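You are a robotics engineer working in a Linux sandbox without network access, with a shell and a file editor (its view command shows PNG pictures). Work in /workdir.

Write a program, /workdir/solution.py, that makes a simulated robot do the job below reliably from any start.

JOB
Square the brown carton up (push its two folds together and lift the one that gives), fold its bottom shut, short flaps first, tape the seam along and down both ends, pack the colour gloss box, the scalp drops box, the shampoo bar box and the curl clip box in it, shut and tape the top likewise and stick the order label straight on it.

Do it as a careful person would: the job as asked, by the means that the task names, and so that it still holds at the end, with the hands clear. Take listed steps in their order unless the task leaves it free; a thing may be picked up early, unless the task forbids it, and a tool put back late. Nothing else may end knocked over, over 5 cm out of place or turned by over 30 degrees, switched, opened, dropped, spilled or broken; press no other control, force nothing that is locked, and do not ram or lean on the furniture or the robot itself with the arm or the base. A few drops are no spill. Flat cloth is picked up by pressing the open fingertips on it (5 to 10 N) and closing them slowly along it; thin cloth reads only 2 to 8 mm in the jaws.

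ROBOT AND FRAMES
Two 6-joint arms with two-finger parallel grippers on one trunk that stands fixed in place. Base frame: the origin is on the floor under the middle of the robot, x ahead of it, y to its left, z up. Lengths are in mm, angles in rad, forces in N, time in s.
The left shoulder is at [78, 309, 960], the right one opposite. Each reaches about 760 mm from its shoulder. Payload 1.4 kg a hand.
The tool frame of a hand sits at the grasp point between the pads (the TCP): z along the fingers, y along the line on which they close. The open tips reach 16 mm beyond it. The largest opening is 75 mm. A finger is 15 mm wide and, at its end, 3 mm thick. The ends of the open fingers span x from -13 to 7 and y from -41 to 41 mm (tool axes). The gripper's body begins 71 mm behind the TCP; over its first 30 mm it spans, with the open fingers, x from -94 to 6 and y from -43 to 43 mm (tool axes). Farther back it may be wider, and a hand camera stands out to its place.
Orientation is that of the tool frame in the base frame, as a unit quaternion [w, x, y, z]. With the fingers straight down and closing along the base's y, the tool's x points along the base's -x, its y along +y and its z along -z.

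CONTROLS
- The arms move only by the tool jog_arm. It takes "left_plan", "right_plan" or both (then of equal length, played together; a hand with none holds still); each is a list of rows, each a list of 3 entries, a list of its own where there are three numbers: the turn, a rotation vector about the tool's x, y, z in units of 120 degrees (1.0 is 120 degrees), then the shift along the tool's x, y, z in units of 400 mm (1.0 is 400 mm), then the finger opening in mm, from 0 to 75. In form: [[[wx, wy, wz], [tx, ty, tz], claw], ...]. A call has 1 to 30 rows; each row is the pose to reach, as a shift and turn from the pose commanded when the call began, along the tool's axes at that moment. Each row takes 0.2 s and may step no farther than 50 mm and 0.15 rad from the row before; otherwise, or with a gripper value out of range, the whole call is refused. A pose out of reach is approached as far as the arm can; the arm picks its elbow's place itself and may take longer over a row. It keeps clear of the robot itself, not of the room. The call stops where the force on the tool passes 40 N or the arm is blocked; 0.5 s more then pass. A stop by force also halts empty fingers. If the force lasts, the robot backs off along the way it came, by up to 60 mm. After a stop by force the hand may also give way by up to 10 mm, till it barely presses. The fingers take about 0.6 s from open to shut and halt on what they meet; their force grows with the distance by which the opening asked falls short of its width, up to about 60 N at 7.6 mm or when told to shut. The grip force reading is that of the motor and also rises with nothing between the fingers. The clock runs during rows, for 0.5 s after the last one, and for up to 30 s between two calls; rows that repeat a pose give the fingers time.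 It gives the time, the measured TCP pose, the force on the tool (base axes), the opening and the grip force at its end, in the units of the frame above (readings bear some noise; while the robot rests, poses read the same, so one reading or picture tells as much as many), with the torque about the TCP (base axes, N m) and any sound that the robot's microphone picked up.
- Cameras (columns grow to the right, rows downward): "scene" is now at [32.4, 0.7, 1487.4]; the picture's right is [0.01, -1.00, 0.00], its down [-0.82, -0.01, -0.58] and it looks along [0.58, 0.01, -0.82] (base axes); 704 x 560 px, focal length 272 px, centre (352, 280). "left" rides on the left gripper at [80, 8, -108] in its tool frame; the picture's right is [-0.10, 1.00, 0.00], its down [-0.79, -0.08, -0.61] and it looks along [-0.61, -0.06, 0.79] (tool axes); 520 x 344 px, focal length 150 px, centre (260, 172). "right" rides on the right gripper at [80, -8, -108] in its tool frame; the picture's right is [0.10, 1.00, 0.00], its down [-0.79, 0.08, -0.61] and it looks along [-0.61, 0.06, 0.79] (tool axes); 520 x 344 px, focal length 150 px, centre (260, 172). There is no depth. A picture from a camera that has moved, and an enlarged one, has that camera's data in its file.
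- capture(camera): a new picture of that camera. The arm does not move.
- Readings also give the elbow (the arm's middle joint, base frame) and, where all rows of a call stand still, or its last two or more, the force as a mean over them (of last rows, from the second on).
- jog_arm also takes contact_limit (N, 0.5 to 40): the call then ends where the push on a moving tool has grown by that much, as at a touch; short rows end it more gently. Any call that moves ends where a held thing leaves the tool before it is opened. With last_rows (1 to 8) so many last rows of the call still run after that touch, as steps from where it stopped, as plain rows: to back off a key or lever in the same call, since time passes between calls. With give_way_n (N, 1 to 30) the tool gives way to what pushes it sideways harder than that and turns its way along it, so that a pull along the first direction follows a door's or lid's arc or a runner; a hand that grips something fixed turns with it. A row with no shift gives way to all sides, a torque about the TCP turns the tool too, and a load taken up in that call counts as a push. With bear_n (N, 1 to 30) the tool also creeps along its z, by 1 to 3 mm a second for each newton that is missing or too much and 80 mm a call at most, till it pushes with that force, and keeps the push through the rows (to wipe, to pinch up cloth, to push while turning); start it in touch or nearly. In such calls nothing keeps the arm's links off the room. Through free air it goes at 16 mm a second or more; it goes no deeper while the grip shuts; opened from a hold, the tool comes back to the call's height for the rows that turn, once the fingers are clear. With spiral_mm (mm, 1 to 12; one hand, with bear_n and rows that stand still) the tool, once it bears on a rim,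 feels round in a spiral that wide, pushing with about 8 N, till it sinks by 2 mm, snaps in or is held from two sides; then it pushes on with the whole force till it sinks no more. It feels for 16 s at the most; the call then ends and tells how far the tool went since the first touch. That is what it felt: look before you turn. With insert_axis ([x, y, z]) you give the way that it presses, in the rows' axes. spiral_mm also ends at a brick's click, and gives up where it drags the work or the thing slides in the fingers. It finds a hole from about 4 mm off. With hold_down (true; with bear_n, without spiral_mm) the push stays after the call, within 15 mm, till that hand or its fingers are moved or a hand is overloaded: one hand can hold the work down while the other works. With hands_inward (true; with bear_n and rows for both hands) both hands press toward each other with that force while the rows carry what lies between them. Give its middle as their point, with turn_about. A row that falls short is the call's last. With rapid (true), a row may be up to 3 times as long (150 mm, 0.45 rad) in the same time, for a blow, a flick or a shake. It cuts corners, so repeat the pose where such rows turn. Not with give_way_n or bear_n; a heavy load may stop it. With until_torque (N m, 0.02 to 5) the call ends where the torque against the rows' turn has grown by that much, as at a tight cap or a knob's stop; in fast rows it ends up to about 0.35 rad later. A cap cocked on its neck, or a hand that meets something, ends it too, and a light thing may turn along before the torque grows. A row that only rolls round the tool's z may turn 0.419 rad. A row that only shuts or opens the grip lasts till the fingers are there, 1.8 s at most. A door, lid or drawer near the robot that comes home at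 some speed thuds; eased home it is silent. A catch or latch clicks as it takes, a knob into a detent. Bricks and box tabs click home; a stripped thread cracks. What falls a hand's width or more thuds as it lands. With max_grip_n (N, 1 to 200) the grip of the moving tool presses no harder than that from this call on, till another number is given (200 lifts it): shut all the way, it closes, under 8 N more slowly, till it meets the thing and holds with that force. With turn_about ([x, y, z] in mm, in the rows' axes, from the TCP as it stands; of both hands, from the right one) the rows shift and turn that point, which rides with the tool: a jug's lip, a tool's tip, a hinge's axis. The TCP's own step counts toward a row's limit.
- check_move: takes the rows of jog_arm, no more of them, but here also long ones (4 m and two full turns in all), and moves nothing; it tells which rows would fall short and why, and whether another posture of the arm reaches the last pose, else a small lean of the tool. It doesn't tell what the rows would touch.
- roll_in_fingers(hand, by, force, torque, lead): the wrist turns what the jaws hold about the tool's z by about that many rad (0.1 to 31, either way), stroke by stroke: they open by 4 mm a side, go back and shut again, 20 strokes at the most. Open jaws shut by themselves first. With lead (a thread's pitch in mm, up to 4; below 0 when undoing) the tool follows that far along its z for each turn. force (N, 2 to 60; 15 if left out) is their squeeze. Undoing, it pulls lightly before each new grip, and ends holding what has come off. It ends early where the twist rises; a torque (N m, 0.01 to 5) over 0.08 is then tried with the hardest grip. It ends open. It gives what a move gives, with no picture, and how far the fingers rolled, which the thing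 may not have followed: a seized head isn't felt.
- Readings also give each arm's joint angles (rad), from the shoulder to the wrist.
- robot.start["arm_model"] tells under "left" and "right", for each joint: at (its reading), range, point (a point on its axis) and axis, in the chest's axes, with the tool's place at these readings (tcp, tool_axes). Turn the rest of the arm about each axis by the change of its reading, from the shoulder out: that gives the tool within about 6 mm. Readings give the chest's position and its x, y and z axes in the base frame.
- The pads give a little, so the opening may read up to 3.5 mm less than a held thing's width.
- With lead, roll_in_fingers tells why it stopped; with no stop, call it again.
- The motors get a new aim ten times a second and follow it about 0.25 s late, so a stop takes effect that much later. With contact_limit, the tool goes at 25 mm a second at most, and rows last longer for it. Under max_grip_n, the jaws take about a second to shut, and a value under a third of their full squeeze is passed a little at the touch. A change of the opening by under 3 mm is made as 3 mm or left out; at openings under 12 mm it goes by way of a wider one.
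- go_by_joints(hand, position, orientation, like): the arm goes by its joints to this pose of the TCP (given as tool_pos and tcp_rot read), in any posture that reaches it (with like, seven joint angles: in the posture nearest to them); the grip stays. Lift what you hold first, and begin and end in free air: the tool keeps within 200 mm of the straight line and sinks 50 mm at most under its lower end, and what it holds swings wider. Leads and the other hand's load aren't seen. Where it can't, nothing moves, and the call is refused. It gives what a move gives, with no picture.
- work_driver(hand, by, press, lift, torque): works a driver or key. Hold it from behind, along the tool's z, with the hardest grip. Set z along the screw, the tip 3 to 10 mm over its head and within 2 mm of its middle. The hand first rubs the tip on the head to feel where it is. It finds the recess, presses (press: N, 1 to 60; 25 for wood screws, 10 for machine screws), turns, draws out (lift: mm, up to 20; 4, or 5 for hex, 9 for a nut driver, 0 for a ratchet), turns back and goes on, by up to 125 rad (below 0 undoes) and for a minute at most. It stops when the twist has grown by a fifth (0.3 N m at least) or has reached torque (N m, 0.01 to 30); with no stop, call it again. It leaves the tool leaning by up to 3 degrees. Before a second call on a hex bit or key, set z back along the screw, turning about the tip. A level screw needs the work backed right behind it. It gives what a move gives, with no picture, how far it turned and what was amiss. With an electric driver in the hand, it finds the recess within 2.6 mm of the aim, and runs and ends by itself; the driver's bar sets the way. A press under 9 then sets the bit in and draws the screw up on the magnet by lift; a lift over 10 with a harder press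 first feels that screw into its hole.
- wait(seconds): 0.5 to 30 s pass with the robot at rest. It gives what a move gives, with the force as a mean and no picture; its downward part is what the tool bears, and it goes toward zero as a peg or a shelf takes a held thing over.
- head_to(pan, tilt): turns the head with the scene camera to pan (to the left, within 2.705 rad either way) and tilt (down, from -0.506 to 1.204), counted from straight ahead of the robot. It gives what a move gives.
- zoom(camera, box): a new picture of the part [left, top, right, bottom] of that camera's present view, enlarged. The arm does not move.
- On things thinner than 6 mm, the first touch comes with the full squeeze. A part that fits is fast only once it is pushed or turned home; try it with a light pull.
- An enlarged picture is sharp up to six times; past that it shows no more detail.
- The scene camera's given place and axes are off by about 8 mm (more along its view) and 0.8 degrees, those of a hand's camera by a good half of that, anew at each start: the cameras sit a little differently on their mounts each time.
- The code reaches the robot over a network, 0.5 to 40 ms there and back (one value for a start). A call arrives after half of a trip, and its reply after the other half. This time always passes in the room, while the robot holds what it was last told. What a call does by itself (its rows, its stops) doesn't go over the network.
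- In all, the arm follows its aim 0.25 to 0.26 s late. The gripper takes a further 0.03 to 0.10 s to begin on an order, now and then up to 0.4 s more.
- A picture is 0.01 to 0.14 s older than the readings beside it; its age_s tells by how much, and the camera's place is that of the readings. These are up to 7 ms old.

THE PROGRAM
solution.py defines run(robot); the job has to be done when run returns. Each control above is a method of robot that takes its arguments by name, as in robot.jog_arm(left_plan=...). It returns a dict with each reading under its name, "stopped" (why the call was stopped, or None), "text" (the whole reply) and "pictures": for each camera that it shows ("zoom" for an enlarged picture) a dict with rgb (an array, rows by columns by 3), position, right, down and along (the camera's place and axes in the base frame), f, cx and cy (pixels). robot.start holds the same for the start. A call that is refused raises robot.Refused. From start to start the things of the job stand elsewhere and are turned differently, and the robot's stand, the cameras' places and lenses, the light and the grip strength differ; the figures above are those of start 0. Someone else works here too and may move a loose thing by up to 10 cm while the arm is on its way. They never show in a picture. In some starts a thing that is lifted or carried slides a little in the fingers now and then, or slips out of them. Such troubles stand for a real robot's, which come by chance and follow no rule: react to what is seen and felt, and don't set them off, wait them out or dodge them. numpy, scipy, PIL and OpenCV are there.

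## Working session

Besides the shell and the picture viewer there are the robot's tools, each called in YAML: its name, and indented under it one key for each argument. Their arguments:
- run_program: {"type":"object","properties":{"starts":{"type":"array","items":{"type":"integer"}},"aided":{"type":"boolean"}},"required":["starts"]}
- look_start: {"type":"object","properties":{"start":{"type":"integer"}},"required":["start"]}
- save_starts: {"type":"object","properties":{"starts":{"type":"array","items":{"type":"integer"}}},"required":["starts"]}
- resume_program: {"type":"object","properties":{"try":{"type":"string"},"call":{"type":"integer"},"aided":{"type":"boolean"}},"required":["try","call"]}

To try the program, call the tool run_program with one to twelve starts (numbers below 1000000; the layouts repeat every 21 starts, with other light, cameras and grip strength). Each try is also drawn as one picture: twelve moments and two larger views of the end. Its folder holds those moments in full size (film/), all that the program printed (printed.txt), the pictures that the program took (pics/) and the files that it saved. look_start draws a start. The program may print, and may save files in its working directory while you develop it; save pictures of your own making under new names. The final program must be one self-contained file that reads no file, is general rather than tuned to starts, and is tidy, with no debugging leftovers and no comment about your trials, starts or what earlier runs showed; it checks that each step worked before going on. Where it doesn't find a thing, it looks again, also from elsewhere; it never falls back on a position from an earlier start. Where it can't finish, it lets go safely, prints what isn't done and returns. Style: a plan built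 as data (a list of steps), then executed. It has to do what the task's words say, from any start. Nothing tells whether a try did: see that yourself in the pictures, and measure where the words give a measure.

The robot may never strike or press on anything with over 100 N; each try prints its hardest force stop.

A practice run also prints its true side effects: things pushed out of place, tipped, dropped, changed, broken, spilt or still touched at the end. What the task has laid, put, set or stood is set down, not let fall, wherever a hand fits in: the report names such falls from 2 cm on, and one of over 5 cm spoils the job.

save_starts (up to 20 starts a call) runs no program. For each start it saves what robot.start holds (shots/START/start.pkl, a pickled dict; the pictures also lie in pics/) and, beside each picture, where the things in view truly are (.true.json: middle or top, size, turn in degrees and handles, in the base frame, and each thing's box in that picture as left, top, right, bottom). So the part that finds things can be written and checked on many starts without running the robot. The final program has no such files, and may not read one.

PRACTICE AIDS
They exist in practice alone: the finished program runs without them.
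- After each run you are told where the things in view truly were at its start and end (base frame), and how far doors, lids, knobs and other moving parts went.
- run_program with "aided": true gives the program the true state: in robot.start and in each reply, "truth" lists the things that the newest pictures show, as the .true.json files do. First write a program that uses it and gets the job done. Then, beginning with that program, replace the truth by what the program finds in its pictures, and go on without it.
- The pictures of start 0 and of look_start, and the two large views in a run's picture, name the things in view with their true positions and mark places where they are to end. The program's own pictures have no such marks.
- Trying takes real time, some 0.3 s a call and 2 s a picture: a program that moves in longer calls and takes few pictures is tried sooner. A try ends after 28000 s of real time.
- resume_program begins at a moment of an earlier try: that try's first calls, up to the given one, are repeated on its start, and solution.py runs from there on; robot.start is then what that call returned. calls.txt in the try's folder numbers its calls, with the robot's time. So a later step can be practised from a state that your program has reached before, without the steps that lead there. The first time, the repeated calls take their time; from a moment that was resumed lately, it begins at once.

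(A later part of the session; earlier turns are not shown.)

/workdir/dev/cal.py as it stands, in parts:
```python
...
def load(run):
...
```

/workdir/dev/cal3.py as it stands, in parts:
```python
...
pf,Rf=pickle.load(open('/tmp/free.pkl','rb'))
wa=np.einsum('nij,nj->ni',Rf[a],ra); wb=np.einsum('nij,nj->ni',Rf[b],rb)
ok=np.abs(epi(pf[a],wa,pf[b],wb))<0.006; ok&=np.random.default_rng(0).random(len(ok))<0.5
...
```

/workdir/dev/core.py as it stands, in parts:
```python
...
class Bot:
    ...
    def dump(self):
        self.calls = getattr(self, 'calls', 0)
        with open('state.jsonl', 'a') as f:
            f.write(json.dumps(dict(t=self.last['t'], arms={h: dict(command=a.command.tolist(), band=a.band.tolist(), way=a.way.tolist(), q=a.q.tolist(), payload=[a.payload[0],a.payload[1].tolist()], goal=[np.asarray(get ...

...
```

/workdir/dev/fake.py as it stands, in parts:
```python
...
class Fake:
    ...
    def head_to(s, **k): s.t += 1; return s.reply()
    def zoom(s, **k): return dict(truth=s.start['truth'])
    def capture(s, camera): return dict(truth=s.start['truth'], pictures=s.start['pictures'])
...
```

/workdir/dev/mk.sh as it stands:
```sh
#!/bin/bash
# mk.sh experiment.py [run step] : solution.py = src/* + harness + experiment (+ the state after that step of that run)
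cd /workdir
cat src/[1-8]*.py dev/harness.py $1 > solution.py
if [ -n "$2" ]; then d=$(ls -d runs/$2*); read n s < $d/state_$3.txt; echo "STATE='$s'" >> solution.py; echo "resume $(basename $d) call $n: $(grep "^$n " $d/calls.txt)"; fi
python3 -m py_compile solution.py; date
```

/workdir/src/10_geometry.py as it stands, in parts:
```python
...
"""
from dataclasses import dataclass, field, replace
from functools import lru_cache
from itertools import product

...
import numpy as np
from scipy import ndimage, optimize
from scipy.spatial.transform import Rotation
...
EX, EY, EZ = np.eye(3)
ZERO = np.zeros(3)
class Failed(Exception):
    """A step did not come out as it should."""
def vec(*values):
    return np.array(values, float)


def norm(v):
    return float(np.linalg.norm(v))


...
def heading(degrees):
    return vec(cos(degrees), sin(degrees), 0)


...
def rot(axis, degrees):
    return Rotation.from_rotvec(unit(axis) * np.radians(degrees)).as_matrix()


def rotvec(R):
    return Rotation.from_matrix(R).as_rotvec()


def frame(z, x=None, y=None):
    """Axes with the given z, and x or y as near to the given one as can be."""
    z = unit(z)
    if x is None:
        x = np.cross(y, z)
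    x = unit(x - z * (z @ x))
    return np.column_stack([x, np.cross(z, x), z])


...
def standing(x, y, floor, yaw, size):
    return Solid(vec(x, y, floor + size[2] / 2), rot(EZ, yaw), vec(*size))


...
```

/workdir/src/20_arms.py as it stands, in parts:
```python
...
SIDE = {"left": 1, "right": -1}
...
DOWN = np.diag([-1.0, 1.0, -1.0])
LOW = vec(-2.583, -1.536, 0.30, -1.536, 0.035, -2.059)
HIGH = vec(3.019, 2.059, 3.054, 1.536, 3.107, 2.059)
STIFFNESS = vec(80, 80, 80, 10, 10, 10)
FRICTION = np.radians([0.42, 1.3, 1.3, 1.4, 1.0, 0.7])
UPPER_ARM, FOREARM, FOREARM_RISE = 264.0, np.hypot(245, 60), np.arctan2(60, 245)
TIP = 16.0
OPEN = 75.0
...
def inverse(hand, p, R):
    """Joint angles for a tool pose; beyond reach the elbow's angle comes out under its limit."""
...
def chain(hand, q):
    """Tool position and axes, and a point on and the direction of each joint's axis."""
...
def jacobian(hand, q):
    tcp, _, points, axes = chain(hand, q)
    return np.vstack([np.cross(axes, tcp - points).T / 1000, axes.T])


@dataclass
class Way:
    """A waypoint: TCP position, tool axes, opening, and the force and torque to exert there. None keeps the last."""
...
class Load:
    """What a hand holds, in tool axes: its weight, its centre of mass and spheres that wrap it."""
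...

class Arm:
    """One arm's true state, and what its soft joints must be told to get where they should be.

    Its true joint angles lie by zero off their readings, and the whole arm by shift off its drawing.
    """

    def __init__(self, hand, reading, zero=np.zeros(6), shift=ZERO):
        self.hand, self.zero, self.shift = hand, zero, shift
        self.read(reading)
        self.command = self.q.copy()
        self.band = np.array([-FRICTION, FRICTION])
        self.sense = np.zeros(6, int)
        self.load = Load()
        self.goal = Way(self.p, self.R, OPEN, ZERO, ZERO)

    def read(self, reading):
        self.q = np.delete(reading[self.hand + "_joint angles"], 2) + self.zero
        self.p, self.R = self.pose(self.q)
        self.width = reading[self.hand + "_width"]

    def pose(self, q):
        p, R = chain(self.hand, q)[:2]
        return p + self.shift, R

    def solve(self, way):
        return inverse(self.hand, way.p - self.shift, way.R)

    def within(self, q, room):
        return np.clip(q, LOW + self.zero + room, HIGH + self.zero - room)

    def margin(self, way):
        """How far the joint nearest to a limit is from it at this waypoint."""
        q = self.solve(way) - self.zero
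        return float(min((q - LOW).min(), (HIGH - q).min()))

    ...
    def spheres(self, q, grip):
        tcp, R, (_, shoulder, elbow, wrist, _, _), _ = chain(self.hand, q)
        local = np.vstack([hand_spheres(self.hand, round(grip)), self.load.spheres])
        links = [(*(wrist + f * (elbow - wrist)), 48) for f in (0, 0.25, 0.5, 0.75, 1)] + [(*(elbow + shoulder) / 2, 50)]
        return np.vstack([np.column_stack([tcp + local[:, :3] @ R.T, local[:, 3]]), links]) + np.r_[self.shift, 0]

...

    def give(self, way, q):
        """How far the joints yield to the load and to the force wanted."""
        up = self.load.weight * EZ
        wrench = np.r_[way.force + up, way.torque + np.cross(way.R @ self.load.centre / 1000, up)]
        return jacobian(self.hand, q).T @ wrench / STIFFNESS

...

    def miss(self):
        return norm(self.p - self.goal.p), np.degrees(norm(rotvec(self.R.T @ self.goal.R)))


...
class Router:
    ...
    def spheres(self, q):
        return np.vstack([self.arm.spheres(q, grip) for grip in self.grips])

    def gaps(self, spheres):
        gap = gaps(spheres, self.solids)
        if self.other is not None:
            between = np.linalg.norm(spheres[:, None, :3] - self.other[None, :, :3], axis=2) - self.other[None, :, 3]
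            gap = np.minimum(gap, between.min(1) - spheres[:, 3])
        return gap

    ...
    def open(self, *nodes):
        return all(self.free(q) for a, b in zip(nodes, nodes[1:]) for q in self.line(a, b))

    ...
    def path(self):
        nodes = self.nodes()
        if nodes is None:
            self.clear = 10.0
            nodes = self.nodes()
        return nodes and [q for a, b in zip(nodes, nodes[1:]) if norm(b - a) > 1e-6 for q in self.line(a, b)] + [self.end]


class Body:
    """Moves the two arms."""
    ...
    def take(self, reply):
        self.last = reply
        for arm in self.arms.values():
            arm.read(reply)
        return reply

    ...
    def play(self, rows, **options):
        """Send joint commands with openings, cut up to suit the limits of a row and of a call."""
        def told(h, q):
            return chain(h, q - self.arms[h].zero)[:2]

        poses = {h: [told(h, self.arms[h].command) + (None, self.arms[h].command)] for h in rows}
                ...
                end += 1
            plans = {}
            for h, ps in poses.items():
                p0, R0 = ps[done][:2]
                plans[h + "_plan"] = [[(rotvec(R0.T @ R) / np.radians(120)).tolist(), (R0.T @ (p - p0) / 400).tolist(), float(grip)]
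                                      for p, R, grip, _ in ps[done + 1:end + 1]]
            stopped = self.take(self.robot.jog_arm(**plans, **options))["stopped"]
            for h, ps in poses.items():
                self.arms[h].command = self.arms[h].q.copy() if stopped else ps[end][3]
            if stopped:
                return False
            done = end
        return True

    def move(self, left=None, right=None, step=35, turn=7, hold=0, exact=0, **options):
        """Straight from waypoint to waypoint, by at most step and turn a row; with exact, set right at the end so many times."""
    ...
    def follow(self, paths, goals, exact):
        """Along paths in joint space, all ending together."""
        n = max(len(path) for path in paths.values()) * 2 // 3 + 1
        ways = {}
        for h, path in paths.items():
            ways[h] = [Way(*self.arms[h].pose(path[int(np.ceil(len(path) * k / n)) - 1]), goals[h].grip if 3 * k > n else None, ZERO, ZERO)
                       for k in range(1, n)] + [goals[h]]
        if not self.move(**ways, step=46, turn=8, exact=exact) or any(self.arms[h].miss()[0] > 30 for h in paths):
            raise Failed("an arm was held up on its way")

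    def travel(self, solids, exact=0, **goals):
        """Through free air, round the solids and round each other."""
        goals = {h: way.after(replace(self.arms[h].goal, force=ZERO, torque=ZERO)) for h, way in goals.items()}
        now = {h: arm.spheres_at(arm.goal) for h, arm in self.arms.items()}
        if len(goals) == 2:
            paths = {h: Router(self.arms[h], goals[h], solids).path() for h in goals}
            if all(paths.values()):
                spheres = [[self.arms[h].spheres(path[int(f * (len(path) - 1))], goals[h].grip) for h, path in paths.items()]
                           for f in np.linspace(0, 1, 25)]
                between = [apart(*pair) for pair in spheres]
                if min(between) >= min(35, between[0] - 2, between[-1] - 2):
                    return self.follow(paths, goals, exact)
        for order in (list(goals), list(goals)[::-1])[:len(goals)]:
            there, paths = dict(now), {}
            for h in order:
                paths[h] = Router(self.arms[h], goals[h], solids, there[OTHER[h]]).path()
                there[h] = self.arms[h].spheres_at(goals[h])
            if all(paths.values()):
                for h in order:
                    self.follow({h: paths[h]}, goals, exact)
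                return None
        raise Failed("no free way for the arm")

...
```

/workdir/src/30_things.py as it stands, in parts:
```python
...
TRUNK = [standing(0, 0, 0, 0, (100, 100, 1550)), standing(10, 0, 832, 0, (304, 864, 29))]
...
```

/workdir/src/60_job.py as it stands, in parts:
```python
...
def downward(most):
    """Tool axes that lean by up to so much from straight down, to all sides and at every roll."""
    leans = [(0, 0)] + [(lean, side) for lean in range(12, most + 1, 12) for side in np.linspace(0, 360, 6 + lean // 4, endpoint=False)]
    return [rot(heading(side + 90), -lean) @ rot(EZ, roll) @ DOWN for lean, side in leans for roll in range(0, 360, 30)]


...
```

View /workdir/v/lay.png

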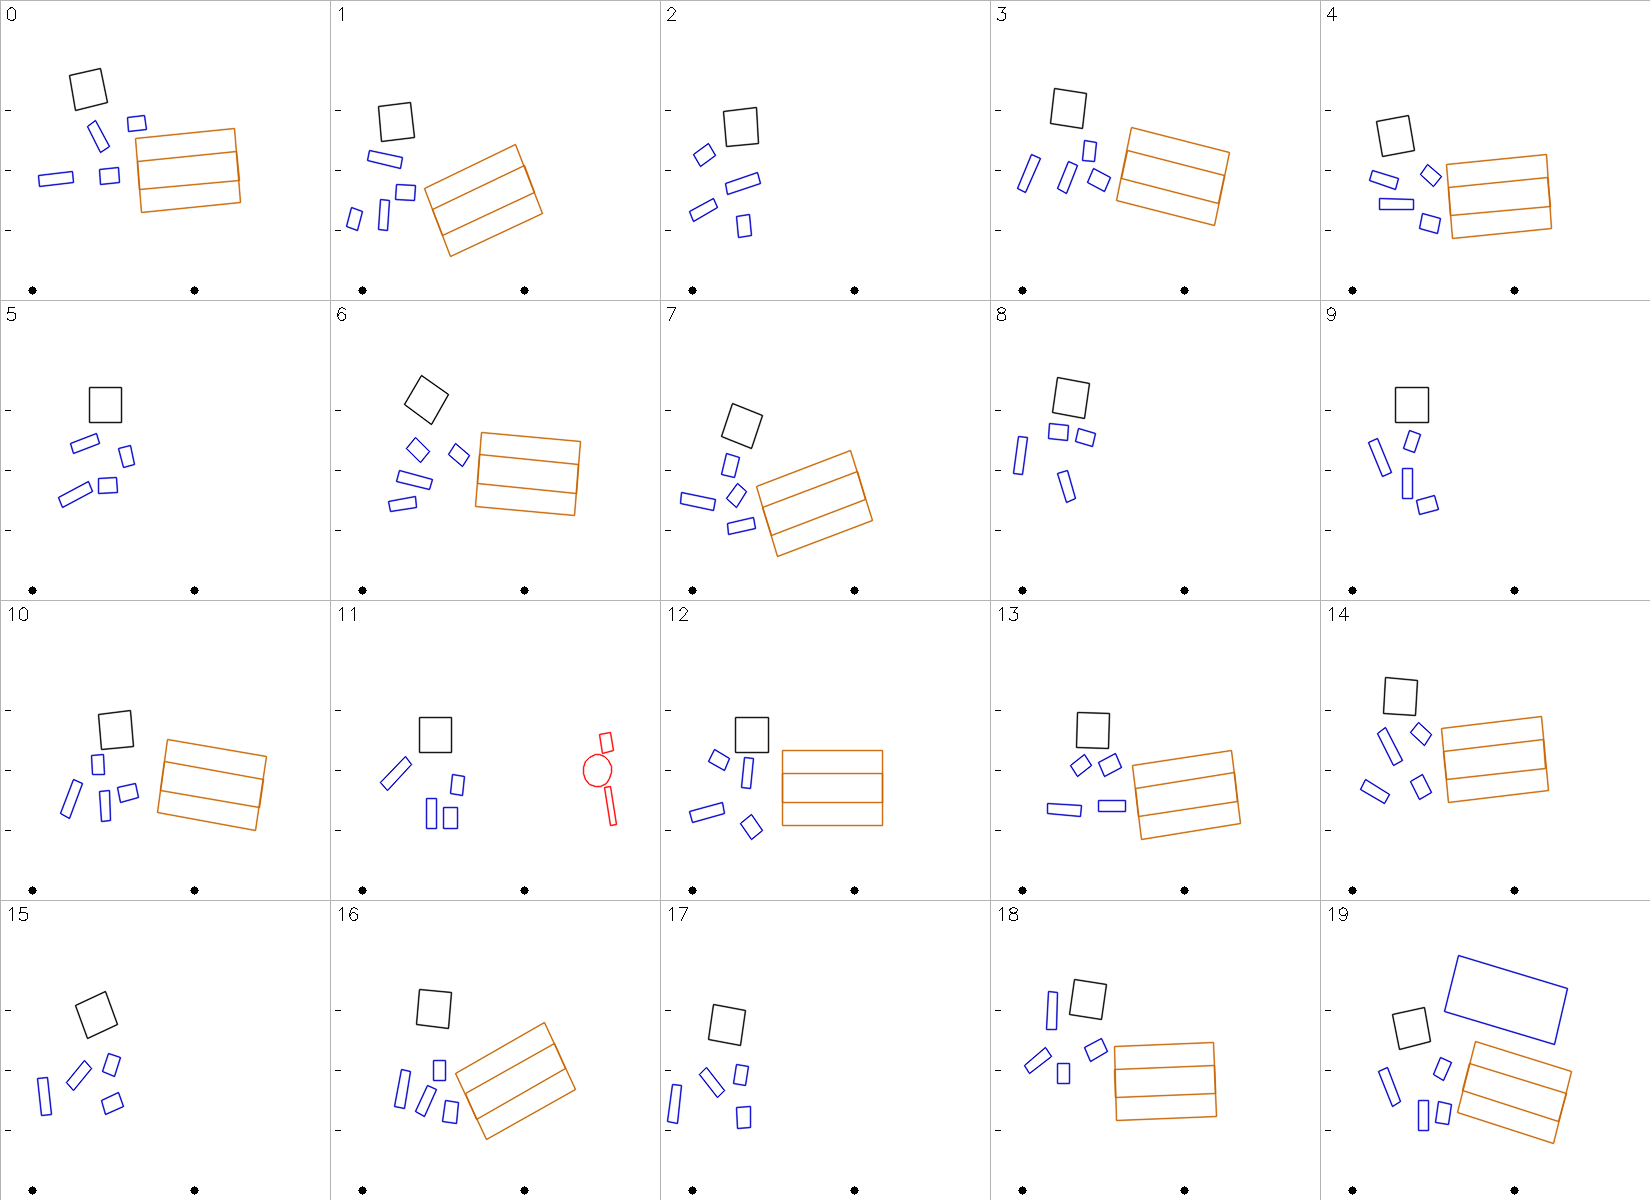

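```bash
cd /workdir; python3 - <<'E'
import re
s=open('src/20_arms.py').read()
s=s.replace('''FRICTION = np.radians([0.42, 1.3, 1.3, 1.4, 1.0, 0.7])
''','''FRICTION = np.radians([0.42, 1.3, 1.3, 1.4, 1.0, 0.7])
SAG = np.radians([0.04, 0.04, 0.04, 0.5, 0.9, 0.9])
''')
s=s.replace('''@dataclass
class Way:''','''def droop(hand, q):
    """How far the gears, behind the readings, give way to the arm's own weight."""
    tcp, R, points, axes = chain(hand, q)
    centres = [*(points[1:4] + points[2:5]) / 2, tcp + R @ vec(-40, 0, -110)]
    torque = np.zeros(6)
    for centre, weight, joints in zip(centres, (12.8, 9.8, 4.4, 7.4), (2, 3, 4, 6)):
        torque[:joints] += (axes * np.cross((centre - points) / 1000, -weight * EZ)).sum(1)[:joints]
    return SAG * torque


@dataclass
class Way:''')
old=s[s.index('class Arm:'):s.index('    def pose(self, q):')]
new='''class Arm:
    """One arm's true state, and what its soft joints must be told to get where they should be.

    Apart from what they sag, its true joint angles lie by zero off their readings, and the whole arm by shift off its drawing.
    """

    def __init__(self, hand, reading):
        self.hand, self.zero, self.shift = hand, np.zeros(6), ZERO
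        self.band = np.array([-FRICTION, FRICTION])
        self.sense = np.zeros(6, int)
        self.load = Load()
        self.goal = Way(None, DOWN, OPEN, ZERO, ZERO)
        self.read(reading)
        self.command = self.reading.copy()
        self.goal = replace(self.goal, p=self.p, R=self.R)

    def read(self, reading):
        self.reading = np.delete(reading[self.hand + "_joint angles"], 2)
        self.width = reading[self.hand + "_width"]
        q = self.reading + self.zero
        self.q = q + droop(self.hand, q) - SAG * self.effort(self.goal, q)
        self.p, self.R = self.pose(self.q)

'''
s=s.replace(old,new)
old=s[s.index('    def give(self, way, q):'):s.index('    def miss(self):')]
new='''    def effort(self, way, q):
        """The joints' torques that bear the load and exert the force wanted."""
        up = self.load.weight * EZ
        return jacobian(self.hand, q).T @ np.r_[way.force + up, way.torque + np.cross(way.R @ self.load.centre / 1000, up)]

    def lead(self, way, q):
        """By how much a command must differ from the true joint angles, were there no friction."""
        return self.effort(way, q) * (1 / STIFFNESS + SAG) - droop(self.hand, q) - self.zero

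    def commands(self, ways):
        """Joint commands that lead the waypoints by what friction and force take."""
        at, out = self.q.copy(), []
        for way in ways:
            q = self.solve(way)
            moves = np.abs(q - at) > 0.0015
            self.sense = np.where(moves, np.sign(q - at), self.sense).astype(int)
            at = np.where(moves, q, at)
            friction = np.where(self.sense > 0, self.band[1], np.where(self.sense < 0, self.band[0], 0))
            out.append(np.clip(at + friction + self.lead(way, q), LOW + 0.015, HIGH - 0.015))
        return out

    def learn(self, before):
        """After a move through free air: take the lag of each joint that slid as its friction."""
        lag = self.command - self.q - self.lead(self.goal, self.q)
        short = (self.solve(self.goal) - self.q) * self.sense > 0
        for j, sense in enumerate(self.sense):
            if sense and (short[j] or abs(self.q[j] - before[j]) > 0.003):
                self.band[int(sense > 0), j] = sense * np.clip(sense * lag[j], 0, 2.2 * FRICTION[j])

'''
s=s.replace(old,new)
s=s.replace('''        def told(h, q):
            return chain(h, q - self.arms[h].zero)[:2]
''','''        def told(h, q):
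            return chain(h, q)[:2]
''')
s=s.replace('self.arms[h].command = self.arms[h].q.copy() if stopped','self.arms[h].command = self.arms[h].reading.copy() if stopped')
old=s[s.index('        if not self.move(**ways, step=46'):s.index('    def travel(self, solids')]
new='''        free = self.move(**ways, step=46, turn=8)
        for h in paths:
            self.remind(h)
        if not free or any(self.arms[h].miss()[0] > 30 for h in paths):
            raise Failed("an arm was held up on its way")
        if exact:
            self.move(**{h: Way() for h in paths}, exact=exact)

    def remind(self, hand):
        """Give the arm its command as a whole: a row that falls short leaves it aiming elsewhere."""
        q = self.arms[hand].command
        p, R = chain(hand, q)[:2]
        with suppress(self.robot.Refused):
            self.take(self.robot.go_by_joints(hand=hand, position=p.tolist(), like=np.insert(q, 2, 0).tolist(),
                                              orientation=np.roll(Rotation.from_matrix(R).as_quat(), 1).tolist()))

'''
s=s.replace(old,new)
open('src/20_arms.py','w').write(s)
g=open('src/10_geometry.py').read()
g=g.replace('from dataclasses import','from contextlib import suppress\nfrom dataclasses import')
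g=g.replace('from scipy import ndimage, optimize','from scipy import ndimage, optimize, sparse')
g=g.replace('''def frame(z''','''def turned(v):
    return Rotation.from_rotvec(v).as_matrix()


def frame(z''')
open('src/10_geometry.py','w').write(g)
E
cat dev/imp.py; python3 - <<'E'
import pickle,numpy as np
for k in range(20):
    s=pickle.load(open(f'/workdir/shots/{k}/start.pkl','rb'))
    P=s['pictures']
    print(k,s['head pan, tilt'],np.round(P['scene']['position']),[(round(p['f']),p['cx'],p['cy'],p['rgb'].shape[:2]) for p in P.values()],s['left_tool_pos'],s['right_tool_pos'],s['chest position'])
E
```

```text
import sys,types
M=types.ModuleType('s'); sys.modules['s']=M; exec(compile(open('/workdir/solution.py').read(),'solution.py','exec'),M.__dict__)
0 [0.009, 0.956] [3.200e+01 1.000e+00 1.487e+03] [(272, 352.0, 280.0, (560, 704)), (150, 260.0, 172.0, (344, 520)), (150, 260.0, 172.0, (344, 520))] [279.7, 433.7, 949.4] [328.1, -220.1, 953.5] [0.3, -0.1, 959.9]
1 [0.124, 1.03] [  27.    9. 1482.] [(334, 352.0, 280.0, (560, 704)), (150, 260.0, 172.0, (344, 520)), (150, 260.0, 172.0, (344, 520))] [341.5, 201.2, 974.9] [270.2, -49.4, 953.7] [0.0, 0.1, 960.2]
2 [0.079, 1.016] [  28.    6. 1483.] [(358, 352.0, 280.0, (560, 704)), (150, 260.0, 172.0, (344, 520)), (150, 260.0, 172.0, (344, 520))] [355.3, 177.4, 954.3] [268.6, -61.7, 996.6] [-0.1, 0.0, 960.0]
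3 [-0.091, 0.942] [  33.   -7. 1488.] [(340, 352.0, 280.0, (560, 704)), (150, 260.0, 172.0, (344, 520)), (150, 260.0, 172.0, (344, 520))] [268.2, 449.9, 983.8] [338.3, -203.9, 953.8] [-0.1, -0.0, 959.9]
4 [-0.113, 1.04] [  26.   -8. 1481.] [(333, 352.0, 280.0, (560, 704)), (150, 260.0, 172.0, (344, 520)), (150, 260.0, 172.0, (344, 520))] [318.4, 115.4, 953.2] [304.9, -135.3, 954.6] [-0.0, 0.0, 959.9]
5 [0.047, 1.014] [  28.    4. 1483.] [(342, 352.0, 280.0, (560, 704)), (150, 260.0, 172.0, (344, 520)), (150, 260.0, 172.0, (344, 520))] [281.9, 431.5, 1011.5] [281.3, -179.2, 999.3] [0.1, -0.2, 960.2]
6 [-0.101, 0.813] [  41.   -9. 1499.] [(318, 352.0, 280.0, (560, 704)), (150, 260.0, 172.0, (344, 520)), (150, 260.0, 172.0, (344, 520))] [286.4, 425.6, 1011.7] [281.9, -178.8, 1016.7] [0.0, -0.1, 960.2]
7 [0.031, 1.035] [  27.    2. 1481.] [(333, 352.0, 280.0, (560, 704)), (150, 260.0, 172.0, (344, 520)), (150, 260.0, 172.0, (344, 520))] [331.7, 213.7, 952.2] [316.2, -106.0, 954.7] [-0.1, -0.0, 959.7]
8 [0.161, 0.939] [  32.   13. 1489.] [(334, 352.0, 280.0, (560, 704)), (150, 260.0, 172.0, (344, 520)), (150, 260.0, 172.0, (344, 520))] [344.6, 196.7, 954.0] [267.7, -78.0, 1014.2] [0.2, 0.1, 960.0]
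9 [-0.18, 0.967] [  30.  -14. 1486.] [(268, 352.0, 280.0, (560, 704)), (150, 260.0, 172.0, (344, 520)), (150, 260.0, 172.0, (344, 520))] [360.2, 165.0, 953.4] [354.4, -171.5, 954.0] [0.1, 0.0, 959.9]
10 [-0.049, 0.895] [  36.   -4. 1492.] [(300, 352.0, 280.0, (560, 704)), (150, 260.0, 172.0, (344, 520)), (150, 260.0, 172.0, (344, 520))] [295.2, 401.6, 954.4] [306.4, -249.3, 1002.2] [0.1, 0.1, 960.0]
11 [-0.077, 1.091] [  22.   -5. 1478.] [(338, 352.0, 280.0, (560, 704)), (150, 260.0, 172.0, (344, 520)), (150, 260.0, 172.0, (344, 520))] [289.9, 420.7, 1006.4] [324.9, -224.6, 990.9] [0.1, 0.0, 960.1]
12 [-0.031, 1.03] [  27.   -2. 1482.] [(362, 352.0, 280.0, (560, 704)), (150, 260.0, 172.0, (344, 520)), (150, 260.0, 172.0, (344, 520))] [329.0, 521.2, 953.6] [316.5, -98.5, 954.6] [0.0, -0.1, 960.1]
13 [-0.126, 0.878] [  37.  -10. 1494.] [(339, 352.0, 280.0, (560, 704)), (150, 260.0, 172.0, (344, 520)), (150, 260.0, 172.0, (344, 520))] [289.3, 413.6, 949.2] [336.9, -205.1, 954.5] [-0.1, 0.0, 960.0]
14 [0.223, 0.859] [  36.   19. 1495.] [(263, 352.0, 280.0, (560, 704)), (150, 260.0, 172.0, (344, 520)), (150, 260.0, 172.0, (344, 520))] [355.5, 178.2, 954.3] [343.0, -195.6, 953.9] [-0.0, 0.1, 960.0]
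15 [0.082, 0.948] [  33.    7. 1488.] [(287, 352.0, 280.0, (560, 704)), (150, 260.0, 172.0, (344, 520)), (150, 260.0, 172.0, (344, 520))] [276.4, 440.8, 989.2] [283.1, -178.9, 1004.9] [-0.1, -0.0, 959.9]
16 [-0.379, 1.018] [  23.  -28. 1483.] [(266, 352.0, 280.0, (560, 704)), (150, 260.0, 172.0, (344, 520)), (150, 260.0, 172.0, (344, 520))] [283.4, 420.9, 951.1] [334.9, -211.8, 953.9] [0.1, -0.1, 960.0]
17 [0.117, 1.016] [  28.    9. 1483.] [(300, 352.0, 280.0, (560, 704)), (150, 260.0, 172.0, (344, 520)), (150, 260.0, 172.0, (344, 520))] [295.0, 163.1, 1011.6] [270.3, -52.3, 990.8] [0.1, -0.1, 959.9]
18 [-0.024, 0.977] [  31.   -2. 1486.] [(281, 352.0, 280.0, (560, 704)), (150, 260.0, 172.0, (344, 520)), (150, 260.0, 172.0, (344, 520))] [263.6, 458.2, 984.5] [289.9, -162.8, 983.7] [0.1, 0.0, 960.0]
19 [-0.113, 1.014] [  28.   -8. 1483.] [(270, 352.0, 280.0, (560, 704)), (150, 260.0, 172.0, (344, 520)), (150, 260.0, 172.0, (344, 520))] [363.2, 465.0, 955.1] [344.3, -193.5, 954.2] [-0.0, -0.2, 959.8]
```

```bash
cd /workdir; cat > src/40_eyes.py <<'E'
# ---------------------------------------------------------------- the cameras

@dataclass
class Picture:
    """A picture with its camera's place, and its axes (right, down, along) as columns."""
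    camera: str
    rgb: np.ndarray
    p: np.ndarray
    R: np.ndarray
    f: float
    c: np.ndarray

    @classmethod
    def given(cls, camera, shot):
        return cls(camera, np.asarray(shot["rgb"], np.uint8), vec(*shot["position"]),
                   frame(shot["along"], x=vec(*shot["right"])), shot["f"], vec(shot["cx"], shot["cy"]) - 0.5)

    @property
    def size(self):
        return np.array(self.rgb.shape[1::-1])

    def depth(self, points):
        return (points - self.p) @ self.R[:, 2]

    def pixels(self, points):
        d = (points - self.p) @ self.R
        return self.c + self.f * d[..., :2] / np.maximum(d[..., 2:], 1)

    def meets(self, pixels, height):
        """Where the rays through these pixels come to this height."""
        rays = (pixels - self.c) / self.f @ self.R[:, :2].T + self.R[:, 2]
        return self.p + rays * (height - self.p[2]) / rays[..., 2:]

    def covered(self, spheres):
        """The pixels in which any of the spheres shows."""
        mask = np.zeros(self.rgb.shape[:2], np.uint8)
        ring = np.array([heading(a) for a in range(0, 360, 30)])
        for *centre, radius in spheres:
            if self.depth(vec(*centre)) > radius + 2:
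                rim = centre + radius * ring @ frame(centre - self.p, y=self.R[:, 1]).T
                cv2.fillConvexPoly(mask, np.clip(self.pixels(rim), -9999, 9999).astype(np.int32), 1)
        return mask > 0


class Eyes:
    """Takes pictures and tells where they were truly taken from."""

    def __init__(self, body):
        self.body = body
        self.whole = {camera: Picture.given(camera, shot) for camera, shot in body.robot.start["pictures"].items()}
        self.mounts = {"scene": (ZERO, np.eye(3))}
        for hand, arm in body.arms.items():
            p, R = chain(hand, arm.reading)[:2]
            self.mounts[hand] = (self.whole[hand].p - p) @ R, R.T @ self.whole[hand].R

    def placed(self, picture):
        bearer = self.body.arms.get(picture.camera, self.whole["scene"])
        offset, axes = self.mounts[picture.camera]
        return replace(picture, p=bearer.p + bearer.R @ offset, R=bearer.R @ axes)

    def turn_head(self, pan, tilt):
        self.body.take(self.body.robot.head_to(pan=pan, tilt=tilt))
        self.whole["scene"] = Picture.given("scene", self.body.robot.capture(camera="scene")["pictures"]["scene"])
        return self.placed(self.whole["scene"])

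    def look(self, camera, target=None, span=None):
        """A new picture: the whole view, or one so many mm wide round the target."""
        if target is None:
            shot = self.body.take(self.body.robot.capture(camera=camera))["pictures"][camera]
        else:
            whole = self.placed(self.whole[camera])
            half = whole.size / 2 * np.clip(span * whole.f / max(whole.depth(target), 1) / whole.size[0], 1 / 6, 1)
            middle = np.clip(whole.pixels(target), half, whole.size - half)
            box = np.r_[middle - half, middle + half].round().astype(int).tolist()
            shot = self.body.take(self.body.robot.zoom(camera=camera, box=box))["pictures"]["zoom"]
        return self.placed(Picture.given(camera, shot))


def landmarks(picture, hidden):
    """Marks that can be told again from elsewhere: their rays in the camera's axes, and what they look like.

    They are sought in a stereographic copy, where a wide lens does not stretch them.
    """
    scale = 2 * picture.f * (1.0 if picture.camera == "scene" else 2.2)
    rim = (np.array(list(product((0, 0.5, 1), repeat=2))) * picture.size - picture.c) / picture.f
    rim = scale * rim / (1 + np.sqrt(1 + (rim**2).sum(1, keepdims=True)))

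    def rays(xy):
        s = (xy + rim.min(0)) / scale
        n = (s**2).sum(-1, keepdims=True)
        return np.concatenate([2 * s, 1 - n], -1) / (1 + n)

    grid = rays(np.stack(np.meshgrid(*map(np.arange, np.ptp(rim, axis=0))), -1))
    source = (grid[..., :2] / grid[..., 2:] * picture.f + picture.c).astype(np.float32)
    grey = cv2.remap(cv2.cvtColor(picture.rgb, cv2.COLOR_RGB2GRAY), source, None, cv2.INTER_CUBIC)
    mask = cv2.erode(cv2.remap(255 * (~hidden).astype(np.uint8), source, None, cv2.INTER_NEAREST), np.ones((9, 9), np.uint8))
    marks, looks = cv2.SIFT_create(2500, contrastThreshold=0.02, enable_precise_upscale=True).detectAndCompute(grey, mask)
    if looks is None:
        return np.empty((0, 3)), np.empty((0, 128), np.float32)
    return rays(np.array([mark.pt for mark in marks])), np.sqrt(looks / looks.sum(1, keepdims=True))


def skew(p, ray, other_p, other_ray):
    """By what angle two rays miss each other."""
    base = (other_p - p) / np.linalg.norm(other_p - p, axis=-1, keepdims=True)
    normal, other_normal = np.cross(base, ray), np.cross(base, other_ray)
    return (normal * other_ray).sum(-1) / np.sqrt((normal**2 + other_normal**2).sum(-1) + 1e-4)


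def pair_up(pictures, marks):
    """The marks seen in two pictures from different places: the two pictures' numbers and the two rays."""
    pairs = []
    for a, b in combinations(range(len(pictures)), 2):
        if norm(pictures[a].p - pictures[b].p) < 60 or min(len(marks[a][0]), len(marks[b][0])) < 8:
            continue
        unlike = 1 - marks[a][1] @ marks[b][1].T
        i, j = np.arange(len(unlike)), unlike.argmin(1)
        best, second = np.partition(unlike, 1, axis=1)[:, :2].T
        rays, other_rays = marks[a][0], marks[b][0][j]
        good = (unlike.argmin(0)[j] == i) & (best < 0.6 * second) & (best < 0.12)
        good &= np.abs(skew(pictures[a].p, rays @ pictures[a].R.T, pictures[b].p, other_rays @ pictures[b].R.T)) < 0.17
        if good.sum() >= 8:
            pairs.append((np.full(good.sum(), a), np.full(good.sum(), b), rays[good], other_rays[good]))
    if not pairs:
        raise Failed("the cameras show nothing in common")
    return [np.concatenate(part) for part in zip(*pairs)]


def adjust(poses, doubt, pairs):
    """The errors, each about as large as its doubt, for which the cameras' poses make the pairs of rays meet; and how many then do."""
    a, b, rays, other_rays = pairs
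    x = np.zeros(len(doubt))
    columns = np.hstack([6 * a[:, None] + np.arange(6), 6 * b[:, None] + np.arange(6)]).ravel()
    for slack in (0.08, 0.05, 0.03, 0.015, 0.008, 0.004, 0.003, 0.002, 0.002, 0.002):
        p, R = poses(x * doubt)
        nudged = [poses((x + 0.01 * step) * doubt) for step in np.eye(len(x))]
        motion = np.array([np.hstack([p2 - p, rotvec(R2 @ R.transpose(0, 2, 1))]).ravel() for p2, R2 in nudged]).T / 0.01
        u, v = np.einsum("nij,nj->ni", R[a], rays), np.einsum("nij,nj->ni", R[b], other_rays)
        miss = skew(p[a], u, p[b], v)
        by_shift = [(skew(p[a] + 1e-3 * axis, u, p[b], v) - miss) / 1e-3 for axis in np.eye(3)]
        by_turn = [(skew(p[a], u + 1e-6 * np.cross(axis, u), p[b], v) - miss) / 1e-6 for axis in np.eye(3)]
        by_other_turn = [(skew(p[a], u, p[b], v + 1e-6 * np.cross(axis, v)) - miss) / 1e-6 for axis in np.eye(3)]
        weight = 1 / (1 + (miss / slack)**2) / slack / 3
        slopes = np.column_stack(by_shift + by_turn + [-s for s in by_shift] + by_other_turn) * weight[:, None]
        J = sparse.csr_matrix((slopes.ravel(), columns, np.arange(0, slopes.size + 1, 12)), shape=(len(miss), 6 * len(p)))
        x -= np.linalg.solve(motion.T @ (J.T @ J).toarray() @ motion + np.eye(len(x)), motion.T @ (J.T @ (miss * weight)) + x)
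    met = np.abs(miss) < 0.004
    return x * doubt, np.bincount(np.r_[a[met], b[met]], minlength=len(p))


def calibrate(eyes, shots):
    """Find the errors of the joints, of the arms' places and of the cameras' mounts from pictures of the same things.

    Each shot is a picture, the joint readings of the arm that took it, and its landmarks.
    """
    arms, pictures = eyes.body.arms, [picture for picture, _, _ in shots]
    mount_doubt, arm_doubt = vec(3, 3, 3, 0.007, 0.007, 0.007), vec(0.012, 0.012, 0.012, 0.05, 0.04, 0.04, 10, 10, 6)
    doubt = np.r_[2 * mount_doubt, mount_doubt, mount_doubt, arm_doubt, arm_doubt]

    def errors(x):
        parts = np.split(x, (6, 12, 18, 27))
        mounts = {camera: (eyes.mounts[camera][0] + e[:3], turned(e[3:]) @ eyes.mounts[camera][1]) for camera, e in zip(("scene", *SIDE), parts)}
        return mounts, {hand: (arms[hand].zero + e[:6], arms[hand].shift + e[6:]) for hand, e in zip(SIDE, parts[3:])}

    def poses(x):
        mounts, joints = errors(x)
        out = []
        for picture, reading, _ in shots:
            p, R = eyes.whole["scene"].p, eyes.whole["scene"].R
            if picture.camera in SIDE:
                zero, shift = joints[picture.camera]
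                p, R = chain(picture.camera, reading + zero + droop(picture.camera, reading))[:2]
                p = p + shift
            out.append((p + R @ mounts[picture.camera][0], R @ mounts[picture.camera][1]))
        return [np.array(part) for part in zip(*out)]

    x, met = adjust(poses, doubt, pair_up(pictures, [marks for _, _, marks in shots]))
    eyes.mounts, joints = errors(x)
    for hand, arm in arms.items():
        arm.zero, arm.shift = joints[hand]
        arm.read(eyes.body.last)
        arm.goal = replace(arm.goal, p=arm.p, R=arm.R)
    return met
E
sed -i 's/from itertools import product/from itertools import combinations, product/' src/10_geometry.py
cat > dev/data.py <<'E'
exec(open('/workdir/dev/imp.py').read())
from s import *
import json,glob,time,pickle,os,sys
from PIL import Image
def rundir(run): return glob.glob(f'/workdir/runs/{run}*')[0]
def load(run):
    d=rundir(run)
    rows=[json.loads(l) for l in open(d+'/truth.jsonl')]
    fs=sorted(glob.glob(d+'/pics/*.png'),key=lambda f:int(os.path.basename(f).split('_')[0])); fs=[f for f in fs if not os.path.basename(f).startswith('000')]
    out=[]; k=0
    for r in rows:
        want='zoom' if r['call']=='zoom' else r['args']['camera']
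        while not fs[k].endswith(want+'.png'): k+=1
        f=fs[k]; k+=1
        j=json.load(open(f[:-4]+'.json')); j['rgb']=np.array(Image.open(f).convert('RGB'))
        out.append(dict(name=os.path.basename(f)[:-4],cam=r['args']['camera'],shot=j,read=r['read'],truth=r['truth'],n=r['n'],call=r['call']))
    return out
class Still:
    def __init__(s,start): s.start=start
E
cat > dev/cal5.py <<'E'
exec(open('/workdir/dev/data.py').read())
D=[d for d in load('031') if d['call']=='zoom' or d['cam']!='scene']
D=D[2:]
start=pickle.load(open('/workdir/shots/12/start.pkl','rb'))
def fresh():
    b=Body(Still(start)); e=Eyes(b); e.whole['scene']=Picture.given('scene',D[0]['shot']); return b,e
b,e=fresh(); shots=[]; t=time.time()
for d in D:
    b.take(d['read']); p=e.placed(Picture.given(d['cam'],d['shot']))
    arm=b.arms.get(d['cam']); hid=p.covered(np.vstack([a.spheres(a.q,75) for a in b.arms.values()])+[0,0,0,3])
    shots.append((p,arm and arm.reading,landmarks(p,hid)))
    if d is D[10]: im=p.rgb.copy(); im[hid]//=2; Image.fromarray(im).save('/workdir/v/a.png')
print(time.time()-t,[len(s[2][0]) for s in shots])
tests=[Way(vec(x,y,z),R) for x,y,z in ((400,0,760),(500,-100,850),(450,150,780),(450,-250,800)) for R in (DOWN,rot(EY,-40)@DOWN,rot(EZ,80)@DOWN)]
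def solve(idx):
    b,e=fresh(); t=time.time(); met=calibrate(e,[shots[i] for i in idx])
    out={}
    sc=e.placed(e.whole['scene'])
    for h,a in b.arms.items():
        P=[]
        for w in tests:
            q=inverse(h,w.p*[1,1,1],w.R); P.append(a.pose(q+a.zero+droop(h,q))[0])
        out[h]=np.array(P)
    out['scene']=sc.meets(e.whole['scene'].pixels(np.array([w.p for w in tests])),780)
    return b,e,out,met,time.time()-t
b,e,ref,met,t=solve(range(len(shots))); print(t,met)
for h,a in b.arms.items(): print(h,np.degrees(a.zero).round(2).tolist(),a.shift.round(1).tolist())
print({k:(m[0].round(1).tolist(),np.degrees(rotvec(m[1])).round(2).tolist()) for k,m in e.mounts.items()})
pickle.dump(({h:(a.zero,a.shift) for h,a in b.arms.items()},e.mounts),open('/workdir/dev/cal12.pkl','wb'))
rng=np.random.default_rng(0)
by={c:[i for i,s in enumerate(shots) if s[0].camera==c] for c in ('scene','left','right')}
for n in (6,6,8,8,8,12,12):
    idx=by['scene']+list(rng.choice(by['left'],n,False))+list(rng.choice(by['right'],n,False))
    _,_,o,met,t=solve(idx); d={k:o[k]-ref[k] for k in o}; c=np.mean([d['left'],d['right']],(0,1))
    print(n,'%.1fs'%t,'common',c,{k:round(float(np.linalg.norm(v-c*([1,1,0] if k=='scene' else 1),axis=1).max()),1) for k,v in d.items()},met.min())
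E
echo "STEPS=[]" > dev/x0.py; dev/mk.sh dev/x0.py; python3 dev/cal5.py
```

```text
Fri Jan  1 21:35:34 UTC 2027
13.5812246799469 [1098, 1018, 892, 481, 2014, 1795, 1924, 1514, 2046, 2111, 2070, 2034, 1995, 2019, 2085, 2078, 2004, 1695, 1953, 2006, 2046, 1969, 2089, 2236, 1872, 2044, 2048, 2090, 2111, 2009, 1890, 1673, 1884, 2069, 1930, 1873, 1805, 1790, 1797, 1405, 1754, 1691, 2085, 2171, 2036, 1974, 1817, 1982, 1836, 1981, 2125, 1948]
42.9201226234436 [1171  408 1096  172 2166 1552 1269  271  985 2791 3392 2347 1943 1460 1604 1599 1242  841 1720 2770 2187 2381 2482 2540 1327 1275 1594 1351 1018 1898 1217  681  611  653 1189  657 1111 1265  794
  209  693  742 2008 2123 1992 1399  976 1436  942 1398 1506 1530]
left [0.74, -0.31, -0.3, -4.49, 1.63, -0.61] [-24.0, 1.2, 3.1]
right [0.47, -0.16, -0.28, 2.37, 1.4, -0.77] [3.1, 0.5, 4.1]
{'scene': ([-0.9, -1.9, 10.2], [-0.42, 0.13, 0.63]), 'left': ([78.7, 7.9, -103.9], [-27.67, -31.43, 91.68]), 'right': ([79.8, -5.8, -104.2], [-30.4, -27.65, 80.89])}
6 5.3s common [ 4.  -0.6 -2.3] {'left': 4.3, 'right': 3.4, 'scene': 5.7} 40
6 4.6s common [ 2.3  1.3 -2.3] {'left': 5.3, 'right': 2.4, 'scene': 1.7} 30
8 6.5s common [ 4.  -1.2 -0.8] {'left': 4.7, 'right': 3.6, 'scene': 4.5} 49
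8 10.0s common [ 4.4  1.5 -4.9] {'left': 3.6, 'right': 1.8, 'scene': 4.6} 65
8 9.2s common [ 4.4  0.8 -3.7] {'left': 3.5, 'right': 3.0, 'scene': 5.9} 41
12 20.7s common [ 2.8 -0.1 -0.1] {'left': 3.9, 'right': 3.1, 'scene': 3.7} 105
12 15.8s common [-1.   0.6 -2.5] {'left': 7.4, 'right': 3.4, 'scene': 4.7} 74
```

View /workdir/v/a.png

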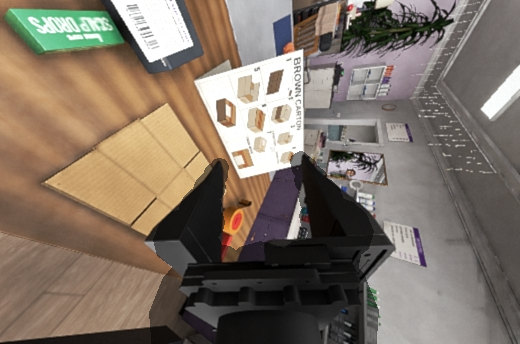

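```bash
cd /workdir; cat > dev/design.py <<'E'
exec(open('/workdir/dev/data.py').read())
rng=np.random.default_rng(0)
start=pickle.load(open('/workdir/shots/12/start.pkl','rb')); b=Body(Still(start)); e=Eyes(b)
doubt=np.r_[3,3,3,.007,.007,.007,0.012, 0.012, 0.012, 0.05, 0.04, 0.04, 10, 10, 6]
def cam(h,q,x):
    p,R=chain(h,q+x[6:12])[:2]; p=p+x[12:]; m=e.mounts[h]
    return p+R@(m[0]+x[:3]),R@turned(x[3:6])@m[1],p
def jac(h,q):
    p,R,t=cam(h,q,np.zeros(15)); J=np.zeros((9,15))
    for k in range(15):
        d=np.zeros(15); d[k]=doubt[k]*.01; p2,R2,t2=cam(h,q,d); J[:,k]=np.r_[p2-p,rotvec(R2@R.T),t2-t]/.01
    return J
S=np.r_[1.5,1.5,1.5,.002,.002,.002]
keep=[standing(800,0,0,0,(1150,2000,835)),standing(800,-250,0,0,(440,700,1030))]+TRUNK
for h in SIDE:
    s=SIDE[h]; arm=b.arms[h]
    work=[]
    while len(work)<150:
        w=Way(vec(rng.uniform(330,560),s*rng.uniform(-100,300),rng.uniform(750,950)),downward(60)[rng.integers(len(downward(60)))])
        if arm.margin(w)>0.15: work.append(jac(h,arm.solve(w))[6:])
    W=np.mean([J.T@J for J in work],0)
    C=[]
    while len(C)<500:
        q=rng.uniform(np.maximum(LOW,[-1,-1,0,-2,0,-3])+0.2,np.minimum(HIGH,1.4*np.ones(6)+[0,0,3,3,3,3])-0.2)
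        p,R,t=cam(h,q,np.zeros(15))
        if not(230<p[0]<560 and -150<p[1]*s<450 and p[2]<1120): continue
        T=vec(620,-80,790); d=(T-p)@R; uv=d[:2]/d[2]*150
        if d[2]<0 or abs(uv[0])>150 or not -100<uv[1]<(10 if abs(uv[0])<70 else 60) or norm(d)>520: continue
        if gaps(arm.spheres(q,75),keep).min()<45: continue
        J=jac(h,q)[:6]/S[:,None]; C.append((q,J.T@J,norm(d)))
    def cost(idx): return np.sqrt(np.trace(W@np.linalg.inv(np.eye(15)+sum(C[i][1] for i in idx))))
    for n in (6,8,10,14):
        r=np.mean([cost(rng.choice(len(C),n)) for _ in range(20)])
        idx=list(rng.choice(len(C),n))
        for it in range(3):
            for k in range(n): idx[k]=min(range(len(C)),key=lambda i:cost(idx[:k]+[i]+idx[k+1:]))
        print(h,n,'random %.2f best %.2f'%(r,cost(idx)))
        if n==10:
            for i in idx: print('   ',C[i][0].round(2).tolist(),cam(h,C[i][0],np.zeros(15))[0],round(C[i][2]))
E
time python3 dev/design.py
```

```text
left 6 random 2.11 best 1.40
left 8 random 1.77 best 1.23
left 10 random 1.57 best 1.11
    [0.69, 0.8, 0.95, 1.32, 1.76, 1.78] [ 368.5  -95.8 1006.6] 332
    [1.04, 0.66, 1.48, 1.27, 2.84, -1.52] [ 355.5  -26.4 1112.4] 420
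    [-0.13, 0.33, 2.2, 1.15, 0.31, 1.55] [ 368.4  246.7 1071.4] 499
    [0.16, 0.01, 2.63, -1.16, 0.86, 1.39] [ 270.6  135.4 1011.4] 466
    [0.23, 0.5, 1.93, -0.3, 0.25, 0.22] [381.8 163.1 901.9] 358
    [1.02, 1.11, 0.84, 0.19, 2.86, -1.47] [ 388.6  -59.7 1053.1] 351
    [1.1, 0.1, 2.74, -1.1, 2.52, -1.47] [ 249.   191.4 1001.2] 506
    [-0.12, 0.09, 2.55, -0.92, 0.44, -1.35] [476.  350.6 988.5] 495
    [0.69, 0.8, 0.95, 1.32, 1.76, 1.78] [ 368.5  -95.8 1006.6] 332
    [0.67, 0.98, 0.62, 1.25, 1.06, -0.4] [404.8  53.5 984.3] 319
left 14 random 1.34 best 0.95
right 6 random 2.17 best 1.44
right 8 random 1.79 best 1.24
right 10 random 1.68 best 1.11
    [0.85, 0.86, 1.33, 1.13, 2.75, -1.39] [ 428.1  -33.2 1058.4] 333
    [1.15, 0.54, 2.33, -1.26, 2.65, 1.44] [252.9 148.4 933.4] 455
    [0.49, 0.26, 2.75, -1.31, 1.55, -1.77] [ 396.2 -256.6  997. ] 352
    [0.45, 0.63, 1.3, 1.18, 1.08, -0.46] [ 363.5 -183.6  984. ] 338
    [0.69, 0.79, 1.04, 1.14, 2.77, 0.57] [372.2 -84.6 971.9] 307
    [0.85, 0.86, 1.33, 1.13, 2.75, -1.39] [ 428.1  -33.2 1058.4] 333
    [-0.15, -0.57, 2.5, -0.26, 0.76, -1.33] [ 378.3 -391.9 1110. ] 508
    [1.08, 0.89, 0.96, 1.27, 2.34, 1.57] [238.8 142.2 916.4] 459
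    [-0.04, 0.45, 2.33, -1.27, 0.24, 1.42] [ 312.6 -224.8  963.3] 381
    [-0.2, 0.21, 2.44, 0.81, 0.27, 1.52] [ 313.5 -261.5 1062.9] 449
right 14 random 1.33 best 0.96
real	0m19.053s
user	0m16.513s
sys	0m0.172s
```

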